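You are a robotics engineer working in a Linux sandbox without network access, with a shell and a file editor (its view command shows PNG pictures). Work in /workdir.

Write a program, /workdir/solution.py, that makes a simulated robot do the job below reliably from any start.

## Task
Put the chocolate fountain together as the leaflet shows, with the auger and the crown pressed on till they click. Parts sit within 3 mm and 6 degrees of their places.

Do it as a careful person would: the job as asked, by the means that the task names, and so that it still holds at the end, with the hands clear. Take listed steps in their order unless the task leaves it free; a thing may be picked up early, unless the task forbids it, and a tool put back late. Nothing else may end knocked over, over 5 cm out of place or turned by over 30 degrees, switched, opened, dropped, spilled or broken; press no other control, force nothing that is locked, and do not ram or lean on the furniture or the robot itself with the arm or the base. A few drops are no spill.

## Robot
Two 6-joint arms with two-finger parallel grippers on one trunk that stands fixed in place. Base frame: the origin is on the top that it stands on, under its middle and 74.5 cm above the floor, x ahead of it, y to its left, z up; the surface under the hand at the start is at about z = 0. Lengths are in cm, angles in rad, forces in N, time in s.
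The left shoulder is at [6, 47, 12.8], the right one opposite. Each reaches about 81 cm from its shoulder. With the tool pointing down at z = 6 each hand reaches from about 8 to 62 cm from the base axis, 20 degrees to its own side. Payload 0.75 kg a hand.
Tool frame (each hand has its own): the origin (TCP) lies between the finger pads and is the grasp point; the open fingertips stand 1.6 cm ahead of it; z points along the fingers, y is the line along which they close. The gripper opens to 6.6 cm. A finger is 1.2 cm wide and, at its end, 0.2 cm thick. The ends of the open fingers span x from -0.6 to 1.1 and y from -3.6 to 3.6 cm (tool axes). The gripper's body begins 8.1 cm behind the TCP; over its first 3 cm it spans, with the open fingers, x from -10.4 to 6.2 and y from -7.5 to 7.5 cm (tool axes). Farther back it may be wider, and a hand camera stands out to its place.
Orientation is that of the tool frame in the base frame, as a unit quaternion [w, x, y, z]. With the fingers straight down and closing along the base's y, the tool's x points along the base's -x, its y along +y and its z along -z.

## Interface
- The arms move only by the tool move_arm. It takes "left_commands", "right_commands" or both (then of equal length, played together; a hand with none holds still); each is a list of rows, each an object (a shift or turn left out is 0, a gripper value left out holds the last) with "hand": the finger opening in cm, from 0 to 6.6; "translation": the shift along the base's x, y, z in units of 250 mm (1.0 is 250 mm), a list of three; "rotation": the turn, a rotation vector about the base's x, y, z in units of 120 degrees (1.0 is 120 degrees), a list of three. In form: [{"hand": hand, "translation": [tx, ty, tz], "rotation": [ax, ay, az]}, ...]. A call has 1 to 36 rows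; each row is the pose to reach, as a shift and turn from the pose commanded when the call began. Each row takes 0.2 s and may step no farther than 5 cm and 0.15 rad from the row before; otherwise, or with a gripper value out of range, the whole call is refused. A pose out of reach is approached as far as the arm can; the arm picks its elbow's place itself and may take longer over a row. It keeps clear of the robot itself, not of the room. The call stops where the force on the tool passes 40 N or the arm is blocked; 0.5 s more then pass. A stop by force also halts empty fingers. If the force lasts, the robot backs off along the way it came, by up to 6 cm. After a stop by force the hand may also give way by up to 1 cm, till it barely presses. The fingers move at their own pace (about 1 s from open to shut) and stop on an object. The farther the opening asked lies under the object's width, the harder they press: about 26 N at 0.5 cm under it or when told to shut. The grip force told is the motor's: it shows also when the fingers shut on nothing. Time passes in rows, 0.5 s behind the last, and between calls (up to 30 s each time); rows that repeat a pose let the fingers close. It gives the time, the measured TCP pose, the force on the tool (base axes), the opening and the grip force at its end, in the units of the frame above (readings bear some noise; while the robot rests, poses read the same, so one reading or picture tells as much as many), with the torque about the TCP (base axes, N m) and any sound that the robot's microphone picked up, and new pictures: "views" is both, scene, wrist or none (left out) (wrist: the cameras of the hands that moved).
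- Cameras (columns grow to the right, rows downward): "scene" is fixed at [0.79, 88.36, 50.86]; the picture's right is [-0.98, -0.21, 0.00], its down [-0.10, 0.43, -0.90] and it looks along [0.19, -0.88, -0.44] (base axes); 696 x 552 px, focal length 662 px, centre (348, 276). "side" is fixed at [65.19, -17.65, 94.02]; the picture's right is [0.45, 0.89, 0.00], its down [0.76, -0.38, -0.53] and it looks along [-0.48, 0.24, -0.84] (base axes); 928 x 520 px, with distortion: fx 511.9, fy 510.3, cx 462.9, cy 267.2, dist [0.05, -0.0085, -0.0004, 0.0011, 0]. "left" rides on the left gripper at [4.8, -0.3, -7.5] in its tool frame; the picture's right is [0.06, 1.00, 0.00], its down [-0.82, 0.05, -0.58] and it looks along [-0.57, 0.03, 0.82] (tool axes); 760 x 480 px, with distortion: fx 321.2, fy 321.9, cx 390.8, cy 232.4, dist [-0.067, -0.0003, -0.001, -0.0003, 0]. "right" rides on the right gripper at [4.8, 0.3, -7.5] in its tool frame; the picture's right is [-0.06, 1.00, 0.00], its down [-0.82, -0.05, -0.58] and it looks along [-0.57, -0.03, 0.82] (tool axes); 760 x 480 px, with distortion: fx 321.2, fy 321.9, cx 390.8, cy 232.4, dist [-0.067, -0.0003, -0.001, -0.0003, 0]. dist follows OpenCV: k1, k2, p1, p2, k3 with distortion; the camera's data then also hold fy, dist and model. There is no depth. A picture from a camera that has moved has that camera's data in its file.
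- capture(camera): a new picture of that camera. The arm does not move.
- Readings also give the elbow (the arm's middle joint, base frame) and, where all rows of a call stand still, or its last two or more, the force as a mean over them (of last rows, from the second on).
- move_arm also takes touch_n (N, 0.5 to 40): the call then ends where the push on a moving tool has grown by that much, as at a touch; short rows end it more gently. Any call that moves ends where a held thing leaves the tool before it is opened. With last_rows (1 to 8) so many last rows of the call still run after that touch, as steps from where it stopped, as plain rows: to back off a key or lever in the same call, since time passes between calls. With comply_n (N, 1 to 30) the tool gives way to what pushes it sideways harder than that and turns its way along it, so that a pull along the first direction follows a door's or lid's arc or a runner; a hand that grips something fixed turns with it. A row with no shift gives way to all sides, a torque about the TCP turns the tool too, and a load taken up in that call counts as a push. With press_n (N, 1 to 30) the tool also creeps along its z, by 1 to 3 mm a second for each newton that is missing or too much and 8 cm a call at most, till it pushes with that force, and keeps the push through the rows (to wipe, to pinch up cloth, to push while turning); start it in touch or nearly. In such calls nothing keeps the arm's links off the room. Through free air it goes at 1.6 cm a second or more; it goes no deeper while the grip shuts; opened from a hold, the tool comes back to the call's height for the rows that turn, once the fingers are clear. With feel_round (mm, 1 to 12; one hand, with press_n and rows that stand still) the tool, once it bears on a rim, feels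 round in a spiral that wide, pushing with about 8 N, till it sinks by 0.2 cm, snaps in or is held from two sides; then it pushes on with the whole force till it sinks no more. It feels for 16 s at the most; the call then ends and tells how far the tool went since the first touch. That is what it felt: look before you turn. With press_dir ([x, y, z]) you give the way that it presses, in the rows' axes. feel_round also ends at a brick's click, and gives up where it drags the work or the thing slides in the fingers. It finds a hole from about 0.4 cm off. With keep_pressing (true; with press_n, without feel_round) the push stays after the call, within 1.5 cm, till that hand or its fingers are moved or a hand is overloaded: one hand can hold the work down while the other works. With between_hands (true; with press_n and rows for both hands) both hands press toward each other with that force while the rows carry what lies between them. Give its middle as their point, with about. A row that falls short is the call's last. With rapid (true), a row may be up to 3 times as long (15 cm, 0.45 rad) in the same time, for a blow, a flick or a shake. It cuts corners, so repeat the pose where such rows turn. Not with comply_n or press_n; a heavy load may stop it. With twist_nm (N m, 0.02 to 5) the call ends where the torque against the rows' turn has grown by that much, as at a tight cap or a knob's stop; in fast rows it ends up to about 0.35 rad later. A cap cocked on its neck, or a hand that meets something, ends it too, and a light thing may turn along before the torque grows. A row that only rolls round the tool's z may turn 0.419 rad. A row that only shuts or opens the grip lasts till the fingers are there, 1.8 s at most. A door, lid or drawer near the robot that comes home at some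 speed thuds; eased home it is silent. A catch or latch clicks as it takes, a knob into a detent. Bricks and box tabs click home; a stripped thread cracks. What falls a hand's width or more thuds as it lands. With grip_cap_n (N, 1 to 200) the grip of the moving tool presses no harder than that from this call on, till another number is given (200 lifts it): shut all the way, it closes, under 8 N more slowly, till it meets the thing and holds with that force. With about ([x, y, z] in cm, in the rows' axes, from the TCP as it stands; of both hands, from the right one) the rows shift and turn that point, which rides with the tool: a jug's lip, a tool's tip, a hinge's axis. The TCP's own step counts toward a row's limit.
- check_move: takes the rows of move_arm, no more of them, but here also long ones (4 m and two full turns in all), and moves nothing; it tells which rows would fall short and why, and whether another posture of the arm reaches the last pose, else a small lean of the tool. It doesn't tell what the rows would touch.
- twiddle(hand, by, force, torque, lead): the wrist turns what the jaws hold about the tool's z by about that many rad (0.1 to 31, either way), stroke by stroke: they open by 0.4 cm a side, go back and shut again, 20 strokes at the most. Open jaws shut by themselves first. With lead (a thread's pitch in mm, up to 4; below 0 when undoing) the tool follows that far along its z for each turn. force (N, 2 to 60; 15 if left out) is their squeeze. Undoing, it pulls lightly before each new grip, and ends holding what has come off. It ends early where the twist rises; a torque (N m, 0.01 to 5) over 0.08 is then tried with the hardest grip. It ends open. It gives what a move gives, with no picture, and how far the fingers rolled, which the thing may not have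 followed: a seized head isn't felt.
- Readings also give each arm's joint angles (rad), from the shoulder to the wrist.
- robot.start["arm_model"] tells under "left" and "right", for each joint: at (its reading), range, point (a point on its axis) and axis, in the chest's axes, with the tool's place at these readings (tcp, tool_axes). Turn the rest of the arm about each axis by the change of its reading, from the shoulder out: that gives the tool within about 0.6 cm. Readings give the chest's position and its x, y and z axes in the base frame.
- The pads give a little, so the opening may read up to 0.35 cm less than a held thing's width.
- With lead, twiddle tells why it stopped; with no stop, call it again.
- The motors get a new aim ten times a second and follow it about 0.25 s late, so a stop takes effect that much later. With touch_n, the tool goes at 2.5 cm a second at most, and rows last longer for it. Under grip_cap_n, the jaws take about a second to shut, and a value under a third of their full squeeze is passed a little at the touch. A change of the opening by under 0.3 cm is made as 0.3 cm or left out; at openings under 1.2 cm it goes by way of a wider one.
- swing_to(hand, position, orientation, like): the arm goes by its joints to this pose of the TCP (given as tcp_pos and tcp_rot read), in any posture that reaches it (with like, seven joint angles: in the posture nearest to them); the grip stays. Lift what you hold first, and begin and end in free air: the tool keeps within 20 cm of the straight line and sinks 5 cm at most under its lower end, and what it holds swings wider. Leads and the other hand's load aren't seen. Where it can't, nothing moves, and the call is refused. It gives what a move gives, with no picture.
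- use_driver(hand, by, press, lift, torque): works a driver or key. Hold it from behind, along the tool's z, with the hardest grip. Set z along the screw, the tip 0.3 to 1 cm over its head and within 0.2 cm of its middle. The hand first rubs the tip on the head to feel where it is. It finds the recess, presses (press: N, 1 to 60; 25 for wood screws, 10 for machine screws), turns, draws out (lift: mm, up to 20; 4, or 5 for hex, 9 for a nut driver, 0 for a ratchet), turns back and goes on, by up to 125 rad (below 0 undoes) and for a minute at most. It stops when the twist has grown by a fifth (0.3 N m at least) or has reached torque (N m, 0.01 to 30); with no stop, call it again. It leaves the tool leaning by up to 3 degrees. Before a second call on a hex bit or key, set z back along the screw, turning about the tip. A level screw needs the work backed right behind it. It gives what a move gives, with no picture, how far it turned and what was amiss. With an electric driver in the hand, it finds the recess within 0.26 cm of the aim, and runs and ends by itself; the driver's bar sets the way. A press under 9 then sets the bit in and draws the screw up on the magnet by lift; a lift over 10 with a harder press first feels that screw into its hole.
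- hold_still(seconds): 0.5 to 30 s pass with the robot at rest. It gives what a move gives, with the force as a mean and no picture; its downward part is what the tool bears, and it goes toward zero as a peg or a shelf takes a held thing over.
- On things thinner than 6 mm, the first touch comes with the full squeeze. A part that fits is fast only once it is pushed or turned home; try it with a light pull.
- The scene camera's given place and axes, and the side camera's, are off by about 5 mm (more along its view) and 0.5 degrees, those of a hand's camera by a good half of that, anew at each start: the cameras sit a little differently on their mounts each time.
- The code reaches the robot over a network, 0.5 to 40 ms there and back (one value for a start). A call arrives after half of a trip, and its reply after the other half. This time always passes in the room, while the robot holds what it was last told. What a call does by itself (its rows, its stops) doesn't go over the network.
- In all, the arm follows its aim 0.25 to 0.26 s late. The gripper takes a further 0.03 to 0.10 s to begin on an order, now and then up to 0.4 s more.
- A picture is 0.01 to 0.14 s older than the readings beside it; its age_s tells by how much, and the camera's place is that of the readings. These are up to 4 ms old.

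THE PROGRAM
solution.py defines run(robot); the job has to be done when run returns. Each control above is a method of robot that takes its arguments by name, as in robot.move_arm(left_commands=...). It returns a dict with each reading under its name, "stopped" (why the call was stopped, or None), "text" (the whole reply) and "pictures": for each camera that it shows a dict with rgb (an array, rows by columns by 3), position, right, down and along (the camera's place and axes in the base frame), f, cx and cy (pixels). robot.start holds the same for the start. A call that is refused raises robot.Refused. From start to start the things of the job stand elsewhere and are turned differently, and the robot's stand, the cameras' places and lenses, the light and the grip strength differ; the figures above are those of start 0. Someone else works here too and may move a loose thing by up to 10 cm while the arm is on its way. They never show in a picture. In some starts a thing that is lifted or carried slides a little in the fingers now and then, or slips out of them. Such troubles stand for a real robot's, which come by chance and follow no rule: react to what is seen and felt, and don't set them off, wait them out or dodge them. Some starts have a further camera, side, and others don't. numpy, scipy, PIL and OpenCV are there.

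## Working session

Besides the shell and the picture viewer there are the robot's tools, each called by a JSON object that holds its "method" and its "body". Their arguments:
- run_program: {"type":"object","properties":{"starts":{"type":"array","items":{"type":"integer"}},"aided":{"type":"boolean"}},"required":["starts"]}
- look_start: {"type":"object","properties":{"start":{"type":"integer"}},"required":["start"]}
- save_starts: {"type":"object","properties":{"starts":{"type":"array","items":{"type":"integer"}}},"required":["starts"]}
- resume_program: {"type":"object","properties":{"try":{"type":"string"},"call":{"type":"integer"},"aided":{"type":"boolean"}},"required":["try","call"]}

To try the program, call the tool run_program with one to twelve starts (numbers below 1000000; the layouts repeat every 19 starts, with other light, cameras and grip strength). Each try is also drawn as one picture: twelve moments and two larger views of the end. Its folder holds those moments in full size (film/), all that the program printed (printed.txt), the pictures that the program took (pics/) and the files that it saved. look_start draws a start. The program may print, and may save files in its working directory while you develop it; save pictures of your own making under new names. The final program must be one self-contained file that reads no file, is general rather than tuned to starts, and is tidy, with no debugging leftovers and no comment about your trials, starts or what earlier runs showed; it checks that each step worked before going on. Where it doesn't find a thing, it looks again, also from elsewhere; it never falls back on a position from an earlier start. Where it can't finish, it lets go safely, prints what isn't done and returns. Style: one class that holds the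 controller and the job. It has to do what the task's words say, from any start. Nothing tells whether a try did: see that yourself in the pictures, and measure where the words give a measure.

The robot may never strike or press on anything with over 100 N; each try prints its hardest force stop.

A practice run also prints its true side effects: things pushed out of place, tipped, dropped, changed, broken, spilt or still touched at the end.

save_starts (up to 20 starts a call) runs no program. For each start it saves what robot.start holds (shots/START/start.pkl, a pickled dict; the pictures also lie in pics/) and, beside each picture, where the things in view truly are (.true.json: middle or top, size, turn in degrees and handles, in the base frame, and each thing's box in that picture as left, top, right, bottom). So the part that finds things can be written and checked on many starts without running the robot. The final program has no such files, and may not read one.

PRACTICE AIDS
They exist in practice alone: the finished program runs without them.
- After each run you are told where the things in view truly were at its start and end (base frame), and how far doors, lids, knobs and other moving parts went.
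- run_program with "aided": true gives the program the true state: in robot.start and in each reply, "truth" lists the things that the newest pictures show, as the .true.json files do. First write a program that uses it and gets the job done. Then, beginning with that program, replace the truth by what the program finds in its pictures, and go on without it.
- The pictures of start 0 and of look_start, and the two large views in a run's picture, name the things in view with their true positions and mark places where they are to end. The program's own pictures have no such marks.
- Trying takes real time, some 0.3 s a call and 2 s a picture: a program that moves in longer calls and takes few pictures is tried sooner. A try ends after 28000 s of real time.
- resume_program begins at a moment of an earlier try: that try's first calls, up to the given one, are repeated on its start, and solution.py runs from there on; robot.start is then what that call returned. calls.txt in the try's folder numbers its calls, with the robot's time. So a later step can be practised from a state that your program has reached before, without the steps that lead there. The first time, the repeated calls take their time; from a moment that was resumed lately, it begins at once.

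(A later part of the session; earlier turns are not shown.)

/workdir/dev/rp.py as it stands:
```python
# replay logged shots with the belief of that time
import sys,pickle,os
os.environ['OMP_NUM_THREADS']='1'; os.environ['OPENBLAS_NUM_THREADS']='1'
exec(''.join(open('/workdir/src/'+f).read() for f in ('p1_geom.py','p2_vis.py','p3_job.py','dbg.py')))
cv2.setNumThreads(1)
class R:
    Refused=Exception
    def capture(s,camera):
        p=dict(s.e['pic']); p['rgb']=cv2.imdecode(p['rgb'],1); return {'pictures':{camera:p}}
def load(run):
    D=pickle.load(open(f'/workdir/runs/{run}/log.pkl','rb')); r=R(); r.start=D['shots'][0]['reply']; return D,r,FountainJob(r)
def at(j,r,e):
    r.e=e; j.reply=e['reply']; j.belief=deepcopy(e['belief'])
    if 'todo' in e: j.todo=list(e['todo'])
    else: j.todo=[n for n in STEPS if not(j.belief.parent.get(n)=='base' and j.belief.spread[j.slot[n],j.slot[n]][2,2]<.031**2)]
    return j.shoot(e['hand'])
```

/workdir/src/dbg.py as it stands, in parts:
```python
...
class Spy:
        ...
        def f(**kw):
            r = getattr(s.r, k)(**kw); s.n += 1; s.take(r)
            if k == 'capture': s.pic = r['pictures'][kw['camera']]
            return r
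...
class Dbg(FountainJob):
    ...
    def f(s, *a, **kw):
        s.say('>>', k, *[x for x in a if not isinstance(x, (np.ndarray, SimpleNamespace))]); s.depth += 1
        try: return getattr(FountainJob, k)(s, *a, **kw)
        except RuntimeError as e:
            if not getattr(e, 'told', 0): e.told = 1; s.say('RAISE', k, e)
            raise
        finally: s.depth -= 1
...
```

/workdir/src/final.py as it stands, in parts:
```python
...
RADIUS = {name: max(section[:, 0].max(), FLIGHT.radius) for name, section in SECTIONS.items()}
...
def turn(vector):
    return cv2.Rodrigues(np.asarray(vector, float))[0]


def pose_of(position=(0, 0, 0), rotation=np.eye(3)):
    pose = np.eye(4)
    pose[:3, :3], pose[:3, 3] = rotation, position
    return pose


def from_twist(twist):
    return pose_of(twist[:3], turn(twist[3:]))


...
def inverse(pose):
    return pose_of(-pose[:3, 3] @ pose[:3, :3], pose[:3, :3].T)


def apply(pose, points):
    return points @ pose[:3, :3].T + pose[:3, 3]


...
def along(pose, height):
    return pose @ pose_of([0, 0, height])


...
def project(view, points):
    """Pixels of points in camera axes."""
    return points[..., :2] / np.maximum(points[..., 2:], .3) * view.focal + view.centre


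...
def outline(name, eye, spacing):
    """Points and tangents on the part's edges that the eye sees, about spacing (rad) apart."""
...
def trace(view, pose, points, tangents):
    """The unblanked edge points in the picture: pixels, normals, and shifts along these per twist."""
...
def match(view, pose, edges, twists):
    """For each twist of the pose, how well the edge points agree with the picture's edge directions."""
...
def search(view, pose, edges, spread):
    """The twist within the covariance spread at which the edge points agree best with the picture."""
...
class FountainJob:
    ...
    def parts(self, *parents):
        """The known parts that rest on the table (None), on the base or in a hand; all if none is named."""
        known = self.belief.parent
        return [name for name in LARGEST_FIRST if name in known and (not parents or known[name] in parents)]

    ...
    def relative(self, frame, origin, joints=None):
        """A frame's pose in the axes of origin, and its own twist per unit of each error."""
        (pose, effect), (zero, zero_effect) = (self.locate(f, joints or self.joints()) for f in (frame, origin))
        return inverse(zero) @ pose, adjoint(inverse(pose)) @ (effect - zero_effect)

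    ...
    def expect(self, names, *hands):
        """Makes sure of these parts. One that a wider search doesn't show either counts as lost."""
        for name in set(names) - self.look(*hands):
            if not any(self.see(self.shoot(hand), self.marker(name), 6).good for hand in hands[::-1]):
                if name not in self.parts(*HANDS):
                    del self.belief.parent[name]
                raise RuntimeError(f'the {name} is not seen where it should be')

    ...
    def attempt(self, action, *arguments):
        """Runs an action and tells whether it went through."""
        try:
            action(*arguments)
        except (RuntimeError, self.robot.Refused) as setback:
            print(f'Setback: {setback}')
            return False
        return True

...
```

View /workdir/v/a.png

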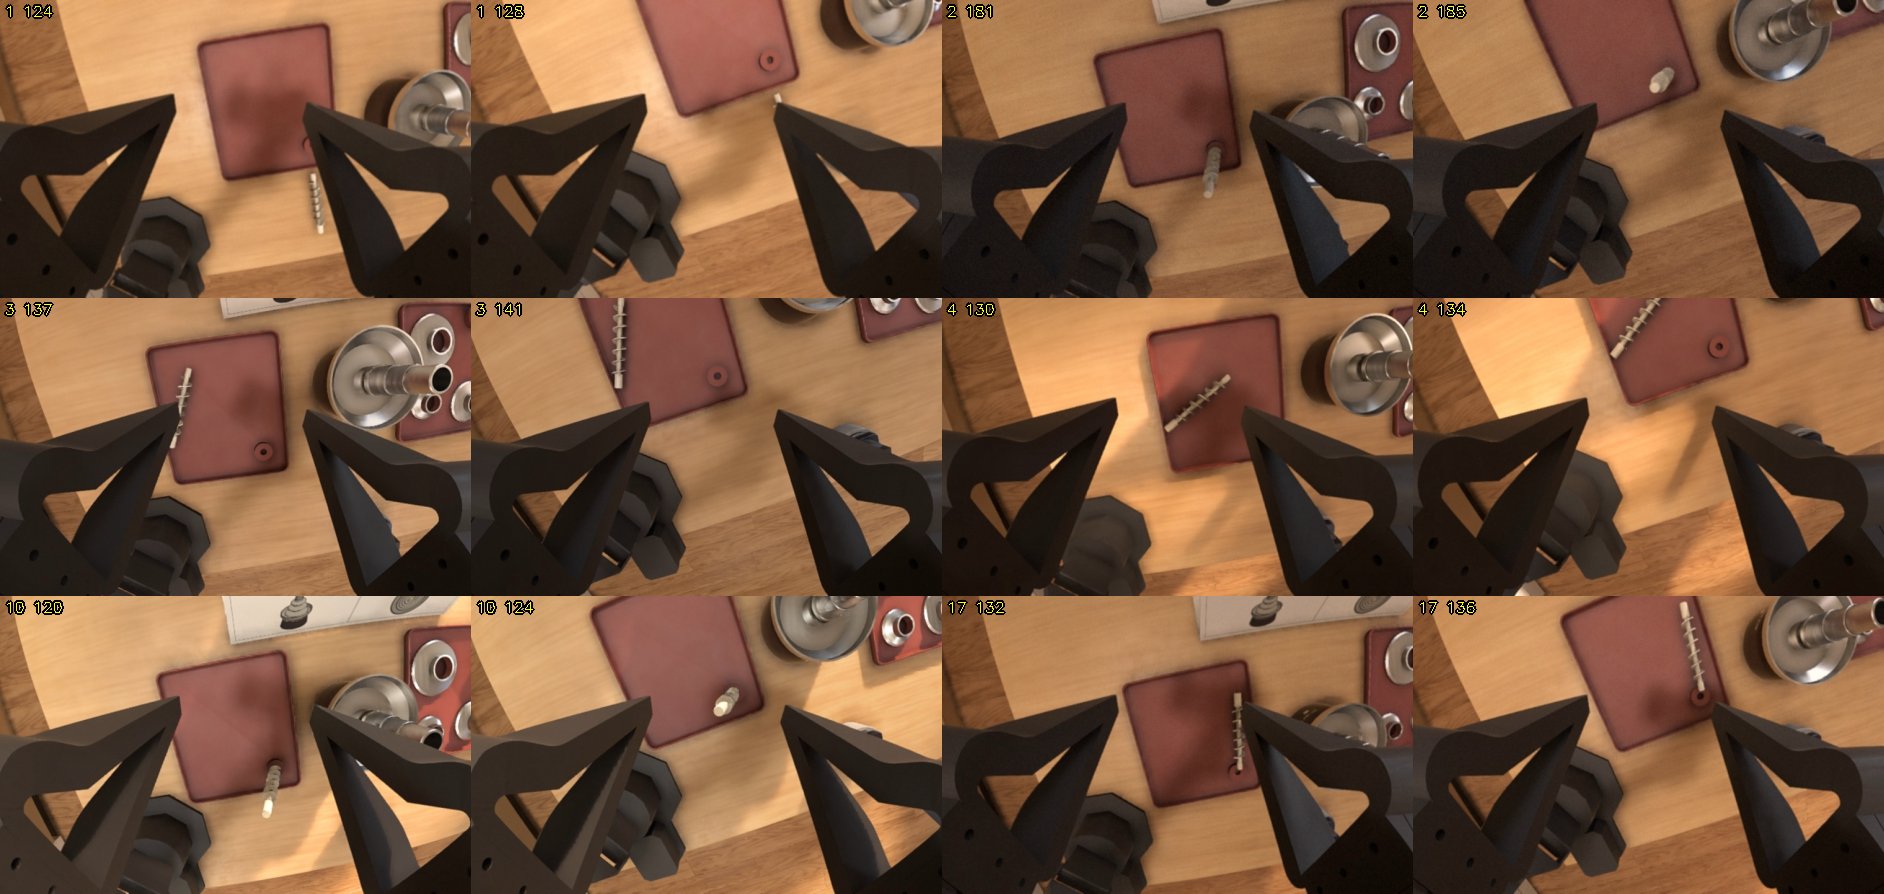

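```bash
cd /workdir/runs && for d in 01[2-8]_*; do x=$(grep -h Setback $d/printed.txt 2>/dev/null| sed 's/Setback: //; s/ is not seen where it should be/ lost/' | tr '\n' ';'); [ -n "$x" ] && echo "$d $x"; done | cut -c1-170; cat ../dev/slide.py
```

```text
013_start1 the crown has turned in the fingers;
013_start11 the crown lost;
014_start0 the auger does not sit in its place;the fingers did not close on the auger;
014_start2 the auger lost;
014_start4 the middle tier lost;
014_start5 the auger lost;
014_start7 the fingers did not close on the large tier;
014_start8 the auger does not sit in its place;the fingers did not close on the auger;
015_start0 the crown lost;
015_start10 the crown lost;
015_start14 the large tier has moved;
015_start16 the right arm was stopped: stopped in row 7 (right hand): the held thing left the tool; the commanded pose is now the measured one;
015_start18 the right arm was stopped: stopped in row 5 (right hand): the held thing left the tool; the commanded pose is now the measured one;the right arm was stopped: 
015_start5 the base lost;
016_start20 the large tier has moved;
016_start23 the large tier has moved;
016_start30 the large tier has moved;
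016_start34 the left arm was stopped: stopped in row 7 (left hand): the held thing left the tool; the commanded pose is now the measured one;the small tier lost;
017_start100 the small tier lost;
017_start102 the right arm was stopped: stopped in row 5 (right hand): the held thing left the tool; the commanded pose is now the measured one;
017_start105 the right arm was stopped: stopped in row 6 (right hand): the held thing left the tool; the commanded pose is now the measured one;the right arm was stopped:
017_start106 the right arm was stopped: stopped in row 7 (right hand): the held thing left the tool; the commanded pose is now the measured one;
017_start109 the right arm was stopped: stopped in row 6 (right hand): the held thing left the tool; the commanded pose is now the measured one;
017_start110 the left arm was stopped: stopped in row 6 (left hand): the held thing left the tool; the commanded pose is now the measured one;
018_start202 the left arm was stopped: stopped in row 4 (left hand): the held thing left the tool; the commanded pose is now the measured one;the left arm was stopped: st
018_start204 the left arm was stopped: stopped in row 4 (left hand): the held thing left the tool; the commanded pose is now the measured one;
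018_start206 the left arm was stopped: stopped in row 4 (left hand): the held thing left the tool; the commanded pose is now the measured one;
018_start207 the large tier has moved;
018_start208 the crown lost;
018_start209 the right arm was stopped: stopped in row 6 (right hand): the held thing left the tool; the commanded pose is now the measured one;the right arm was stopped:
from core import *
import sys
for run in sys.argv[1:]:
    D=pickle.load(open(f'../runs/{run}/log.pkl','rb')); H={}
    for s in D['shots']:
        for k,p in s['belief'].parent.items():
            if k in SECTIONS and p in HANDS:
                T=inverse(s['belief'].local[k]); H.setdefault(k,[]).append((round(apply(T,FINGER_HULLS[0][1])[2],1),round(180-np.degrees(tilt(T)))))
    for k,v in H.items():
        o=[v[0]]
        for x in v:
            if abs(x[0]-o[-1][0])>.15 or abs(x[1]-o[-1][1])>2: o.append(x)
        print(run,k,' '.join(f'{a}/{b}' for a,b in o))
```

```bash
cd /workdir/runs && for d in 01[568]_*; do awk -v d=$d '/>> /{last=$0} /RAISE/{sub(/.*RAISE/,"",$0); print d, $0}' $d/log.txt; done | cut -c1-120
```

```text
015_start0  pick the crown is not seen where it should be
015_start10  pick the crown is not seen where it should be
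015_start14  pick the large tier has moved
015_start16  carry the right arm was stopped: stopped in row 7 (right hand): the held thing left the tool; the commanded
015_start18  carry the right arm was stopped: stopped in row 5 (right hand): the held thing left the tool; the commanded
015_start18  carry the right arm was stopped: stopped in row 5 (right hand): the held thing left the tool; the commanded
015_start18  carry the right arm was stopped: stopped in row 5 (right hand): the held thing left the tool; the commanded
015_start5  fit_part the base is not seen where it should be
016_start20  pick the large tier has moved
016_start23  pick the large tier has moved
016_start30  pick the large tier has moved
016_start34  carry the left arm was stopped: stopped in row 7 (left hand): the held thing left the tool; the commanded p
016_start34  pick the small tier is not seen where it should be
018_start202  carry the left arm was stopped: stopped in row 4 (left hand): the held thing left the tool; the commanded 
018_start202  carry the left arm was stopped: stopped in row 9 (left hand): the held thing left the tool; the commanded 
018_start202  pick the large tier has moved
018_start204  carry the left arm was stopped: stopped in row 4 (left hand): the held thing left the tool; the commanded 
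018_start206  carry the left arm was stopped: stopped in row 4 (left hand): the held thing left the tool; the commanded 
018_start207  pick the large tier has moved
018_start208  pick the crown is not seen where it should be
018_start209  carry the right arm was stopped: stopped in row 6 (right hand): the held thing left the tool; the commande
018_start209  carry the right arm was stopped: stopped in row 3 (right hand): the held thing left the tool; the commande
```

```bash
cd /workdir/runs; for d in 0*; do [ -f $d/log.txt ] && awk -v d=$d '/>> (carry|pick)/{last=$0; sub(/.*>> /,"",last)} /TEXT.*left the tool/{print d, last}' $d/log.txt; done | cut -c1-120; for s in 102 105 106 109 110; do grep -n -i "left the tool" 017_start$s/calls.txt | cut -c1-100; tail -1 017_start$s/calls.txt | cut -c1-60; done
```

```text
008_start0 pick large tier
008_start1 pick crown
015_start16 carry middle tier
015_start18 carry large tier
015_start18 carry large tier
015_start18 carry large tier
016_start34 carry bowl
018_start202 carry bowl
018_start202 carry bowl
018_start204 carry tower
018_start206 carry tower
018_start209 carry middle tier
018_start209 carry small tier
019_start2 carry bowl
416 803.6 s swing_to
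453 931.9 s swing_to
384 720.4 s swing_to
392 733.9 s swing_to
392 714.5 s swing_to
```

```bash
cd /workdir/dev && cat > ly.py <<'E'
from rp import *
LAST={1:154,2:211,3:167,4:160,10:150,13:152,17:162}
def scan2(view, camera, name, rests, size):
    cell = size*np.mgrid[-.5:.5:.05, -.5:.5:.05].reshape(2, -1).T
    found = []
    for place in np.mgrid[-4:58:size, -56:58:size].reshape(2, -1).T:
        if (abs(project(view, apply(inverse(camera),np.r_[place,1.])) - view.centre) > view.centre).any():
            continue
        for rest in rests:
            twists = np.c_[cell @ rest[:2, :3], np.zeros((len(cell), 3))]
            guess = pose_of([*place, 0]) @ rest
            pose = inverse(camera) @ guess
            edges = trace(view, pose, *outline(name, inverse(pose)[:3, 3], .02))
            if edges.share > .3 and edges.count > 15:
                merit = match(view, pose, edges, twists) * edges.share ** .5
                found.append((merit.max(), guess @ from_twist(twists[merit.argmax()]),edges.count))
    return sorted(found, key=lambda entry: -entry[0])
for s in map(int,sys.argv[1:]):
    D,r,j=load(f'019_start{s}'); E=[e for e in D['shots'] if e['n']<=LAST[s]][-14:]; shots=[at(j,r,e) for e in E]; tr=E[-1]['truth']['auger']
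    lean,z=(16,7.7) if tr['tilt']<30 else (90,1.5)
    rests=[along(pose_of([0,0,z],turn([0,0,h])@turn([0,np.radians(lean),0])),-7.6) for h in np.linspace(0,2*np.pi,int(60*np.sin(np.radians(lean))),endpoint=False)]
    print(s,tr['centre'],tr['tilt'])
    for shot in shots[:7]:
        t=time.process_time(); F=scan2(shot.view,j.relative(shot.camera,None,shot.joints)[0],'auger',rests,8)
        d=[np.linalg.norm(along(f[1],7.6)[:2,3]-tr['centre'][:2]) for f in F]
        g=[i for i,x in enumerate(d) if x<2.5]; b=[i for i,x in enumerate(d) if x>8]
        print('  ',f'{time.process_time()-t:.1f}s',[(i,round(float(F[i][0]),2),round(float(d[i]),1),round(np.degrees(np.arctan2(F[i][1][1,2],F[i][1][0,2])))) for i in g[:3]],'bad',[(round(float(F[i][0]),2),F[i][2],along(F[i][1],7.6)[:2,3].round().tolist()) for i in b[:2]],flush=True)
E
(python3 ly.py 1 2 3 4 > /tmp/a.txt &  python3 ly.py 10 13 17 > /tmp/b.txt; wait); cat /tmp/a.txt /tmp/b.txt
```

```text
1 [8.5, 11.2, 1.2] 90
   6.2s [(721, 0.04, 2.1, -168), (1056, 0.04, 1.7, -174), (1391, 0.03, 0.9, 180)] bad [(0.11, 71, [45.0, 14.0]), (0.1, 71, [8.0, 44.0])]
   8.7s [(60, 0.09, 2.2, 174), (75, 0.09, 0.8, 180), (91, 0.09, 1.0, 12)] bad [(0.13, 57, [40.0, 6.0]), (0.12, 24, [14.0, 59.0])]
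   9.2s [(6, 0.11, 2.1, 180), (11, 0.1, 0.5, 180), (12, 0.1, 2.1, -174)] bad [(0.14, 89, [44.0, 10.0]), (0.12, 86, [18.0, 10.0])]
   6.7s [(25, 0.09, 2.1, 12), (42, 0.09, 2.2, -6), (77, 0.08, 2.2, 18)] bad [(0.11, 72, [18.0, 29.0]), (0.11, 34, [15.0, 7.0])]
   7.1s [(44, 0.1, 0.7, 0), (96, 0.09, 0.4, -174), (110, 0.09, 1.5, 180)] bad [(0.18, 59, [26.0, -24.0]), (0.15, 62, [34.0, 6.0])]
   7.9s [(20, 0.1, 0.4, -168), (35, 0.1, 0.7, 0), (44, 0.1, 2.1, 180)] bad [(0.15, 40, [20.0, -37.0]), (0.15, 48, [19.0, -31.0])]
   8.4s [(19, 0.13, 2.3, 0), (38, 0.12, 1.5, 180), (75, 0.1, 2.3, 6)] bad [(0.19, 23, [-4.0, -60.0]), (0.17, 19, [-3.0, -60.0])]
2 [22.8, 21.2, 7.8] 16
   1.3s [(498, 0.02, 2.4, -90)] bad [(0.23, 33, [42.0, 38.0]), (0.22, 30, [27.0, 41.0])]
   1.8s [(1, 0.16, 1.3, 112), (5, 0.13, 2.0, 45), (6, 0.13, 0.4, 112)] bad [(0.13, 34, [40.0, 15.0]), (0.12, 31, [29.0, -6.0])]
   1.8s [(27, 0.11, 2.2, 45), (28, 0.11, 1.8, -23), (41, 0.1, 1.7, -23)] bad [(0.23, 34, [26.0, 10.0]), (0.16, 40, [26.0, 4.0])]
   1.3s [(3, 0.24, 0.6, 112), (9, 0.13, 1.1, 135), (11, 0.13, 0.9, 90)] bad [(0.31, 23, [20.0, 31.0]), (0.26, 26, [30.0, 15.0])]
   1.5s [(11, 0.14, 0.4, 112), (28, 0.11, 1.7, -23), (33, 0.1, 1.1, 135)] bad [(0.19, 16, [23.0, 5.0]), (0.19, 49, [24.0, 3.0])]
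   1.5s [(6, 0.18, 0.4, -90), (19, 0.14, 1.6, 112), (20, 0.14, 1.2, -113)] bad [(0.24, 42, [25.0, 0.0]), (0.23, 34, [23.0, 0.0])]
   2.3s [(0, 0.16, 1.6, 90), (1, 0.15, 2.0, 45), (2, 0.15, 1.4, 112)] bad [(0.14, 43, [3.0, -60.0]), (0.14, 46, [47.0, -54.0])]
3 [33.9, 35.1, 1.6] 90
   6.3s [(0, 0.12, 0.9, -30), (9, 0.1, 0.9, -24), (19, 0.1, 2.0, 150)] bad [(0.12, 30, [40.0, 1.0]), (0.11, 22, [26.0, -3.0])]
   9.1s [(131, 0.08, 1.5, 156), (316, 0.07, 0.9, 144), (426, 0.06, 0.5, 150)] bad [(0.13, 59, [21.0, 37.0]), (0.11, 49, [33.0, -12.0])]
   8.3s [(3, 0.1, 0.9, -30), (16, 0.09, 0.9, -36), (17, 0.09, 0.6, 150)] bad [(0.11, 41, [44.0, -22.0]), (0.11, 36, [33.0, -3.0])]
   7.9s [(1, 0.16, 2.0, 150), (4, 0.13, 0.9, -24), (6, 0.13, 1.1, -30)] bad [(0.11, 36, [19.0, -16.0]), (0.1, 48, [-6.0, 55.0])]
   9.1s [(0, 0.14, 0.9, -30), (1, 0.12, 0.9, -24), (3, 0.11, 2.0, 150)] bad [(0.12, 35, [19.0, -22.0]), (0.11, 36, [19.0, -22.0])]
   8.7s [] bad [(0.11, 52, [20.0, 29.0]), (0.1, 88, [19.0, 24.0])]
   8.5s [] bad [(0.18, 20, [8.0, -54.0]), (0.17, 52, [36.0, -28.0])]
4 [32.2, 20.8, 1.5] 90
   7.9s [(230, 0.06, 0.7, 120), (238, 0.06, 1.8, 90), (279, 0.06, 1.0, 96)] bad [(0.11, 32, [56.0, 2.0]), (0.11, 30, [55.0, 2.0])]
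   8.4s [(0, 0.16, 0.6, 120), (3, 0.13, 1.3, -60), (101, 0.08, 2.1, 120)] bad [(0.13, 56, [31.0, -18.0]), (0.13, 35, [26.0, -15.0])]
   7.8s [(0, 0.18, 0.6, 120), (1, 0.15, 1.3, -60), (7, 0.1, 2.1, 120)] bad [(0.13, 47, [46.0, 21.0]), (0.12, 27, [52.0, -24.0])]
   6.6s [(0, 0.14, 0.6, 120), (1, 0.13, 1.3, -60), (3, 0.11, 1.6, -54)] bad [(0.12, 66, [38.0, 53.0]), (0.1, 56, [25.0, 5.0])]
   6.7s [(0, 0.17, 0.6, 120), (3, 0.12, 1.3, -60), (48, 0.08, 2.1, -60)] bad [(0.14, 64, [33.0, 5.0]), (0.12, 22, [5.0, 45.0])]
   8.2s [(2959, 0.01, 2.2, 66), (2964, 0.01, 2.4, 102), (2982, 0.01, 1.5, -78)] bad [(0.14, 28, [46.0, 22.0]), (0.13, 41, [18.0, -41.0])]
   7.3s [(75, 0.1, 2.1, 114), (317, 0.08, 1.3, -54), (1169, 0.06, 2.4, 108)] bad [(0.16, 88, [24.0, 5.0]), (0.16, 23, [-2.0, -54.0])]
10 [18.3, 21.4, 7.8] 16
   1.2s [(62, 0.08, 0.9, 90), (281, 0.05, 1.8, 112), (283, 0.05, 2.3, 158)] bad [(0.24, 31, [29.0, 41.0]), (0.16, 43, [39.0, 34.0])]
   1.5s [(5, 0.16, 1.8, 90), (24, 0.12, 0.9, 112), (198, 0.06, 2.2, 158)] bad [(0.26, 41, [39.0, 17.0]), (0.21, 31, [39.0, 33.0])]
   1.5s [] bad [(0.27, 45, [38.0, 16.0]), (0.25, 45, [38.0, 16.0])]
   1.3s [(4, 0.23, 0.5, 90), (6, 0.15, 1.3, 45), (8, 0.15, 2.3, -23)] bad [(0.31, 23, [26.0, 16.0]), (0.24, 28, [17.0, 31.0])]
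   1.4s [(3, 0.19, 2.1, -45), (9, 0.15, 0.8, 90), (11, 0.15, 2.5, -45)] bad [(0.18, 47, [26.0, -2.0]), (0.18, 47, [25.0, 9.0])]
   1.5s [(25, 0.13, 0.8, 90), (44, 0.12, 1.8, -67), (48, 0.11, 2.0, 90)] bad [(0.21, 36, [28.0, 1.0]), (0.19, 41, [30.0, 1.0])]
   2.8s [(0, 0.19, 0.5, 90), (1, 0.15, 2.0, 68), (2, 0.15, 1.6, 112)] bad [(0.15, 45, [31.0, -38.0]), (0.14, 51, [30.0, -38.0])]
13 [23.4, 28.5, 1.8] 87
   8.0s [(1, 0.12, 0.5, -168), (3, 0.11, 1.0, 12), (4, 0.11, 0.2, -174)] bad [(0.12, 27, [47.0, 1.0]), (0.11, 60, [47.0, 8.0])]
   7.6s [(0, 0.15, 0.2, -168), (24, 0.09, 1.0, 12), (90, 0.08, 0.4, -162)] bad [(0.12, 37, [19.0, -9.0]), (0.11, 37, [40.0, -8.0])]
   7.9s [(26, 0.08, 0.2, -168), (53, 0.08, 1.0, 12), (87, 0.07, 0.5, -162)] bad [(0.14, 16, [44.0, -22.0]), (0.11, 24, [44.0, -21.0])]
   7.2s [(0, 0.12, 1.0, 12), (1, 0.12, 0.2, -168), (4, 0.11, 1.0, 18)] bad [(0.11, 30, [19.0, -15.0]), (0.1, 30, [19.0, -17.0])]
   7.7s [(18, 0.1, 0.2, -168), (137, 0.07, 0.4, -162), (273, 0.06, 0.8, 6)] bad [(0.12, 62, [18.0, -18.0]), (0.12, 32, [20.0, -24.0])]
   8.2s [(4, 0.1, 0.2, -168), (13, 0.09, 0.6, 12), (110, 0.07, 0.2, -174)] bad [(0.11, 82, [46.0, -4.0]), (0.1, 67, [22.0, -32.0])]
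   8.5s [(1586, 0.05, 2.1, 18), (2261, 0.04, 1.3, 12), (3071, 0.03, 1.6, 120)] bad [(0.15, 26, [33.0, -34.0]), (0.15, 22, [13.0, -49.0])]
17 [25.0, 14.3, 1.8] 93
   6.5s [] bad [(0.12, 23, [51.0, 0.0]), (0.12, 33, [55.0, 3.0])]
   8.2s [(2, 0.11, 0.9, -6), (8, 0.1, 2.2, 174), (16, 0.1, 0.7, 174)] bad [(0.11, 33, [24.0, -13.0]), (0.11, 49, [52.0, 57.0])]
   7.2s [(0, 0.15, 2.2, 174), (2, 0.14, 1.4, -6), (3, 0.13, 0.7, 174)] bad [(0.14, 69, [39.0, 28.0]), (0.12, 20, [18.0, -15.0])]
   6.1s [(2, 0.14, 0.4, 174), (3, 0.13, 2.2, 174), (10, 0.11, 1.4, -6)] bad [(0.15, 87, [12.0, 29.0]), (0.13, 42, [15.0, 11.0])]
   7.5s [(2, 0.13, 0.4, 174), (5, 0.12, 2.2, 174), (28, 0.09, 1.4, -6)] bad [(0.14, 87, [38.0, 20.0]), (0.13, 71, [12.0, 28.0])]
   8.7s [(0, 0.17, 0.4, 174), (1, 0.14, 0.7, -6), (102, 0.07, 2.2, 168)] bad [(0.12, 57, [13.0, -23.0]), (0.12, 42, [22.0, -37.0])]
   8.8s [(0, 0.19, 0.9, -6), (3, 0.17, 0.7, 174), (21, 0.13, 2.2, 174)] bad [(0.18, 18, [12.0, -60.0]), (0.17, 18, [5.0, -52.0])]
```

```bash
cd /workdir/dev && cat > ly.py <<'E'
from rp import *
from functools import lru_cache
LAST={1:154,2:211,3:167,4:160,10:150,13:152,17:162}
@lru_cache(None)
def rough(name,*eye): return outline(name,np.array(eye),.02)
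def scan2(views, name, rests, size):
    cell = size*np.mgrid[-.55:.55:.05, -.55:.55:.05].reshape(2, -1).T
    found = []
    for place in np.mgrid[-4:58:size, -56:58:size].reshape(2, -1).T:
        showing=[(k,view,inverse(camera)) for k,(view,camera) in enumerate(views) if (abs(project(view, apply(inverse(camera),np.r_[place,1.])) - view.centre) < view.centre).all()]
        for rest in rests:
            twists = np.c_[cell @ rest[:2, :3], np.zeros((len(cell), 3))]
            guess = pose_of([*place, 0]) @ rest; S=[]; tot=0
            for k,view,ic in showing:
                pose = ic @ guess
                edges = trace(view, pose, *rough(name, *(4*np.round(inverse(pose)[:3, 3]/4))))
                if edges.share > .3 and edges.count > 15:
                    merit = match(view, pose, edges, twists); tot=tot+merit*edges.count
                    S.append((k,merit.max(),edges.share,edges.count,*(place+cell[merit.argmax()])))
            if S: found.append((guess,np.array(S),tot.max(),place+cell[tot.argmax()]))
    return found
for s in map(int,sys.argv[1:]):
    D,r,j=load(f'019_start{s}'); E=[e for e in D['shots'] if e['n']<=LAST[s]][-14:]; shots=[at(j,r,e) for e in E]; tr=E[-1]['truth']['auger']
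    views=[(shot.view,j.relative(shot.camera,None,shot.joints)[0]) for shot in shots]; out={}
    for lean,z in ((16,7.7),(90,1.5)):
        rests=[along(pose_of([0,0,z],turn([0,0,h])@turn([0,np.radians(lean),0])),-7.6) for h in np.linspace(0,2*np.pi,int(60*np.sin(np.radians(lean))),endpoint=False)]
        t=time.process_time(); F=scan2(views,'auger',rests,8); print(s,lean,time.process_time()-t,flush=True)
        posts=[(j.pose(e)[:2,3],RADIUS[e]) for e in j.parts(None) if e!='auger']
        out[lean]=F
    pickle.dump((out,tr,posts),open(f'/tmp/ly{s}.pkl','wb'))
E
(python3 ly.py 1 2 3 4 > /tmp/a.txt &  python3 ly.py 10 13 17 > /tmp/b.txt; wait); cat /tmp/a.txt | head -4
cat > ly2.py <<'E'
import pickle,numpy as np
for s in (1,2,3,4,10,13,17):
    out,tr,posts=pickle.load(open(f'/tmp/ly{s}.pkl','rb')); F=out[16 if tr['tilt']<30 else 90]
    F=[f for f in F if all(np.linalg.norm(f[3]-p)>.75*(r+1.15) for p,r in posts)]
    print(s,tr['tilt'])
    for nm,agg in dict(share=lambda f:(f[1][:,1]@f[1][:,2]**2)/((f[1][:,2]**2).sum()+.3), count=lambda f:(f[1][:,1]@f[1][:,3])/(f[1][:,3].sum()+100), fine=lambda f:f[2]/(f[1][:,3].sum()+100), sq=lambda f:f[2]/f[1][:,3].sum()**.5/20).items():
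        G=sorted(F,key=lambda f:-agg(f)); d=[np.linalg.norm(f[3]-tr['centre'][:2]) for f in G]
        g=[i for i,x in enumerate(d) if x<2.5][:3]; b=[i for i,x in enumerate(d) if x>8][:2]
        print('  ',nm,[(i,round(float(agg(G[i])),3),round(float(d[i]),1),round(np.degrees(np.arctan2(G[i][0][1,2],G[i][0][0,2])))) for i in g],'bad',[(i,round(float(agg(G[i])),3),G[i][3].round().tolist()) for i in b])
E
python3 ly2.py
```

```text
1 16 14.994575405
1 90 72.178839901
2 16 13.452630526999997
2 90 71.86710841899999
1 90
   share [(3, 0.105, 0.5, 180), (10, 0.098, 0.5, 180), (11, 0.096, 2.3, 0)] bad [(0, 0.118, [19.0, -29.0]), (1, 0.115, [19.0, -38.0])]
   count [(4, 0.089, 0.5, 180), (5, 0.089, 0.5, 180), (6, 0.088, 2.3, 0)] bad [(0, 0.105, [19.0, -29.0]), (1, 0.093, [18.0, 15.0])]
   fine [(3, 0.063, 0.5, 180), (6, 0.06, 2.3, 0), (7, 0.058, 0.5, 180)] bad [(0, 0.072, [19.0, -29.0]), (1, 0.064, [44.0, 17.0])]
   sq [(4, 0.084, 2.3, 0), (6, 0.081, 0.5, 180), (9, 0.077, 0.5, 180)] bad [(0, 0.097, [19.0, -29.0]), (1, 0.097, [18.0, 15.0])]
2 16
   share [(0, 0.128, 0.6, 112), (2, 0.106, 0.9, 135), (4, 0.104, 2.4, 112)] bad [(1, 0.111, [40.0, -34.0]), (3, 0.105, [30.0, 2.0])]
   count [(0, 0.11, 0.6, 112), (1, 0.087, 1.3, 112), (5, 0.083, 2.4, 112)] bad [(2, 0.086, [30.0, 2.0]), (3, 0.083, [17.0, 3.0])]
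   fine [(0, 0.065, 0.6, 112), (1, 0.05, 2.0, 45), (2, 0.048, 0.4, 135)] bad [(4, 0.043, [30.0, 2.0]), (5, 0.042, [17.0, 3.0])]
   sq [(0, 0.089, 0.6, 112), (1, 0.066, 0.4, 135), (2, 0.065, 1.3, 112)] bad [(4, 0.059, [30.0, 2.0]), (5, 0.058, [17.0, 3.0])]
3 90
   share [(5, 0.108, 0.9, -30), (8, 0.102, 0.9, -24), (20, 0.09, 2.0, 150)] bad [(0, 0.116, [11.0, 53.0]), (1, 0.115, [8.0, -54.0])]
   count [(0, 0.097, 0.9, -30), (1, 0.088, 0.9, -24), (5, 0.08, 2.0, 150)] bad [(2, 0.085, [20.0, 32.0]), (3, 0.082, [20.0, 32.0])]
   fine [(0, 0.086, 0.9, -30), (1, 0.073, 0.9, -24), (2, 0.071, 2.0, 150)] bad [(6, 0.062, [20.0, 32.0]), (11, 0.05, [20.0, 38.0])]
   sq [(0, 0.113, 0.9, -30), (1, 0.096, 0.9, -24), (2, 0.086, 2.0, 150)] bad [(5, 0.08, [20.0, 32.0]), (10, 0.069, [23.0, 16.0])]
4 90
   share [(0, 0.143, 0.6, 120), (1, 0.11, 1.3, -60), (2, 0.107, 1.3, -60)] bad [(3, 0.097, [14.0, -57.0]), (5, 0.093, [46.0, 16.0])]
   count [(0, 0.131, 0.6, 120), (1, 0.103, 1.3, -60), (2, 0.099, 1.3, -60)] bad [(4, 0.081, [46.0, 16.0]), (5, 0.081, [46.0, 23.0])]
   fine [(0, 0.12, 0.6, 120), (1, 0.094, 1.3, -60), (2, 0.081, 1.3, -60)] bad [(3, 0.069, [46.0, 20.0]), (4, 0.067, [46.0, 16.0])]
   sq [(0, 0.157, 0.6, 120), (1, 0.123, 1.3, -60), (2, 0.118, 1.3, -60)] bad [(3, 0.089, [46.0, 20.0]), (4, 0.087, [46.0, 16.0])]
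10 16
   share [(0, 0.144, 0.5, 90), (4, 0.123, 2.5, 23), (9, 0.12, 2.1, 0)] bad [(1, 0.135, [17.0, -12.0]), (2, 0.134, [38.0, -12.0])]
   count [(0, 0.126, 0.5, 90), (4, 0.098, 2.1, -23), (6, 0.096, 2.5, 23)] bad [(1, 0.108, [17.0, -12.0]), (2, 0.107, [17.0, -12.0])]
   fine [(0, 0.09, 0.5, 90), (3, 0.051, 2.5, -45), (4, 0.05, 1.3, 45)] bad [(7, 0.047, [32.0, -24.0]), (9, 0.046, [44.0, -10.0])]
   sq [(0, 0.12, 0.5, 90), (3, 0.068, 2.5, -45), (4, 0.066, 2.1, -23)] bad [(9, 0.055, [20.0, 5.0]), (10, 0.055, [20.0, 5.0])]
13 87
   share [(0, 0.119, 0.2, -168), (7, 0.09, 1.0, 12), (12, 0.087, 0.4, -162)] bad [(1, 0.116, [18.0, 56.0]), (2, 0.114, [13.0, 52.0])]
   count [(0, 0.106, 0.2, -168), (1, 0.079, 1.0, 12), (3, 0.077, 1.9, -168)] bad [(2, 0.078, [19.0, -14.0]), (5, 0.075, [16.0, 36.0])]
   fine [(0, 0.079, 0.2, -168), (1, 0.062, 1.0, 12), (5, 0.051, 0.4, -162)] bad [(2, 0.058, [19.0, -14.0]), (3, 0.054, [16.0, 36.0])]
   sq [(0, 0.108, 0.2, -168), (2, 0.082, 1.0, 12), (3, 0.08, 1.9, -168)] bad [(1, 0.091, [19.0, -14.0]), (4, 0.08, [19.0, -12.0])]
17 93
   share [(0, 0.126, 0.7, -6), (1, 0.125, 0.4, 174), (2, 0.12, 2.2, 174)] bad [(3, 0.114, [12.0, -52.0]), (4, 0.112, [12.0, -54.0])]
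   count [(0, 0.12, 0.7, -6), (1, 0.118, 0.4, 174), (2, 0.113, 2.2, 174)] bad [(3, 0.095, [12.0, 29.0]), (5, 0.082, [38.0, 16.0])]
   fine [(0, 0.094, 0.4, 174), (1, 0.092, 0.7, -6), (2, 0.082, 2.2, 174)] bad [(4, 0.065, [12.0, 29.0]), (8, 0.056, [39.0, 24.0])]
   sq [(0, 0.152, 0.4, 174), (1, 0.148, 0.7, -6), (2, 0.138, 2.2, 174)] bad [(9, 0.085, [12.0, 29.0]), (13, 0.069, [39.0, 24.0])]
```

```bash
cd /workdir/runs && grep -H "IDENT" 01[3-8]_*/log.txt | awk -F'[][]' '{split($2,a," "); if (a[1]>40) print}' | sed 's/  */ /g; s/\/log.txt//' | cut -c1-175; echo; grep -h "IDENT" 01[5-8]_*/log.txt | python3 -c "
import sys,re,collections
D=collections.defaultdict(list)
for l in sys.stdin:
    n=re.search(r'IDENT ([a-z ]+?) [\[M]',l).group(1); D[n].append(float(re.search(r' (0\.\d+) \[[^\[]*\] [\d.]+s',l).group(1)))
for k,v in D.items(): v.sort(); print(k,[round(x,2) for x in v[:4]],round(v[len(v)//2],2),round(v[-1],2))
"
```

```text
013_start1:[358 612.5] IDENT crown [ 42.4 -37.52 0.47] tilt [-0. 0.] ERR [-0.1 -0.02 0.02] true z 0.4 tilt 0 0.35546326308871035 [42.5, -37.5, 1.8] 5.9s
013_start11:[349 565.8] IDENT crown [ 36.62 -18.65 0.31] tilt [ 0.1 -0. ] ERR [-0.08 -0.26 -0.14] true z 0.4 tilt 0 0.363297963101776 [36.7, -18.4, 1.8] 6.2s
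014_start0:[218 450.4] IDENT auger MISSING 0.18 [33.7, 2.5, 13.9] 6.3s
014_start2:[197 354.4] IDENT auger MISSING 0.18 [23.4, 2.8, 13.9] 5.5s
014_start4:[242 435.0] IDENT middle tier [ 30.4 -35.49 0.52] tilt [ 0. -0.] ERR [-0. 0.41 0.07] true z 0.4 tilt 0 0.2964452312460376 [30.4, -35.9, 1.7] 5.4s
014_start5:[163 321.1] IDENT auger MISSING 0.18 [33.7, 4.5, 13.9] 5.9s
014_start7:[232 426.7] IDENT large tier [ 32.38 -18.48 0.32] tilt [ 0.1 -0.1] ERR [-0.62 0.12 -0.13] true z 0.4 tilt 0 0.31746133210218846 [33.0, -18.6, 1.7] 6.8s
014_start8:[229 464.4] IDENT auger MISSING 0.18 [27.2, -7.9, 13.9] 4.9s
015_start0:[324 576.3] IDENT crown [ 40.14 -23.02 0.3 ] tilt [ 0. -0.] ERR [-0.66 -0.12 -0.15] true z 0.4 tilt 0 0.2921690538013115 [40.8, -22.9, 1.8] 7.1s
015_start10:[314 597.2] IDENT crown [ 36.22 -24.07 0.46] tilt [-0.1 0. ] ERR [-0.08 -0.37 0.01] true z 0.4 tilt 0 0.3111286281511231 [36.3, -23.7, 1.8] 7.0s
015_start16:[261 505.9] IDENT middle tier [ 24.74 -26.83 0.25] tilt [-0. -0.1] ERR [-0.36 -0.23 -0.2 ] true z 0.4 tilt 0 0.2880825770422603 [25.1, -26.6, 1.7] 7.8s
015_start18:[217 448.2] IDENT large tier [ 29.72 -17.57 0.36] tilt [ 0.2 -0.1] ERR [-0.47 0.03 -0.09] true z 0.4 tilt 0 0.3371057882302481 [30.2, -17.6, 1.7] 9.3s
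015_start18:[273 616.6] IDENT large tier [ 30.13 -17.64 0.35] tilt [ 0.2 -0.1] ERR [-0.46 -0.04 -0.1 ] true z 0.4 tilt 0 0.3313781346631866 [30.6, -17.6, 1.7] 9.1s
015_start18:[326 782.9] IDENT large tier [ 30.32 -17.62 0.39] tilt [ 0.2 -0.1] ERR [-0.48 -0.02 -0.06] true z 0.4 tilt 0 0.3324602951411821 [30.8, -17.6, 1.7] 8.9s
015_start5:[95 251.2] IDENT bowl [36.66 28.35 0.32] tilt [0.1 0. ] ERR [ 0.57 -0.15 -0.08] true z 0.4 tilt 0 0.3763408695466502 [36.1, 28.5, 2.1] 6.8s
015_start5:[95 251.2] IDENT base [34.29 4.48 -0.01] tilt [-0.4 -0.1] ERR [ 0.47 -0.03 -0.01] true z 0.0 tilt 0 0.42458675936656287 [33.8, 4.5, 3.8] 5.7s
016_start34:[92 272.2] IDENT bowl [35.76 21.35 0.32] tilt [0.1 0. ] ERR [-0.43 -0.04 -0.08] true z 0.4 tilt 0 0.3503140762806576 [36.2, 21.4, 2.1] 12.3s
016_start34:[344 712.6] IDENT small tier [ 30.31 -24.1 0.38] tilt [ 0.2 -0. ] ERR [-0.29 -0. -0.07] true z 0.4 tilt 0 0.28190308872997183 [30.6, -24.1, 1.7] 6.9s
018_start202:[90 253.4] IDENT bowl [36.05 28.63 0.36] tilt [-0. -0.1] ERR [-0.06 -0.08 -0.04] true z 0.4 tilt 0 0.35487654496650445 [36.1, 28.7, 2.1] 15.2s
018_start202:[142 399.6] IDENT bowl [35.88 28.5 0.38] tilt [-0. -0.1] ERR [-0.02 -0.2 -0.02] true z 0.4 tilt 0 0.3587880514473394 [35.9, 28.7, 2.1] 14.5s
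018_start204:[128 318.4] IDENT tower [20.15 37.46 0.34] tilt [0.1 0.1] ERR [-0.04 0.27 -0.06] true z 0.4 tilt 0 0.2353141706915338 [20.2, 37.2, 7.0] 12.5s
018_start206:[123 318.1] IDENT tower [10.5 33.87 -0.14] tilt [-0.1 0. ] ERR [ 0.09 -0.03 -0.14] true z 0.0 tilt 0 0.2362567031110607 [10.4, 33.9, 6.6] 12.9s
018_start208:[345 629.6] IDENT crown [ 28.2 -25.22 0.42] tilt [ 0. -0.] ERR [-0.5 -0.02 -0.03] true z 0.4 tilt 0 0.2913389414007875 [28.7, -25.2, 1.8] 10.1s
018_start209:[264 518.6] IDENT middle tier [ 24.61 -26.42 0.37] tilt [ 0.1 -0.1] ERR [-0.49 -0.02 -0.08] true z 0.4 tilt 0 0.2837677874260672 [25.1, -26.4, 1.7] 10.2s
018_start209:[370 748.7] IDENT small tier [ 25.16 -12.85 0.37] tilt [ 0.1 -0. ] ERR [-0.53 -0.05 -0.08] true z 0.4 tilt 0 0.29680699097136654 [25.7, -12.8, 1.7] 10.2s

bowl [0.34, 0.34, 0.35, 0.35] 0.37 0.39
base [0.33, 0.4, 0.4, 0.4] 0.42 0.44
large tier [0.27, 0.28, 0.29, 0.29] 0.31 0.34
middle tier [0.25, 0.27, 0.27, 0.28] 0.29 0.31
tower [0.22, 0.23, 0.23, 0.23] 0.25 0.28
small tier [0.25, 0.26, 0.27, 0.27] 0.29 0.3
crown [0.29, 0.29, 0.29, 0.31] 0.33 0.36
auger [0.25, 0.26, 0.26, 0.27] 0.28 0.3
```

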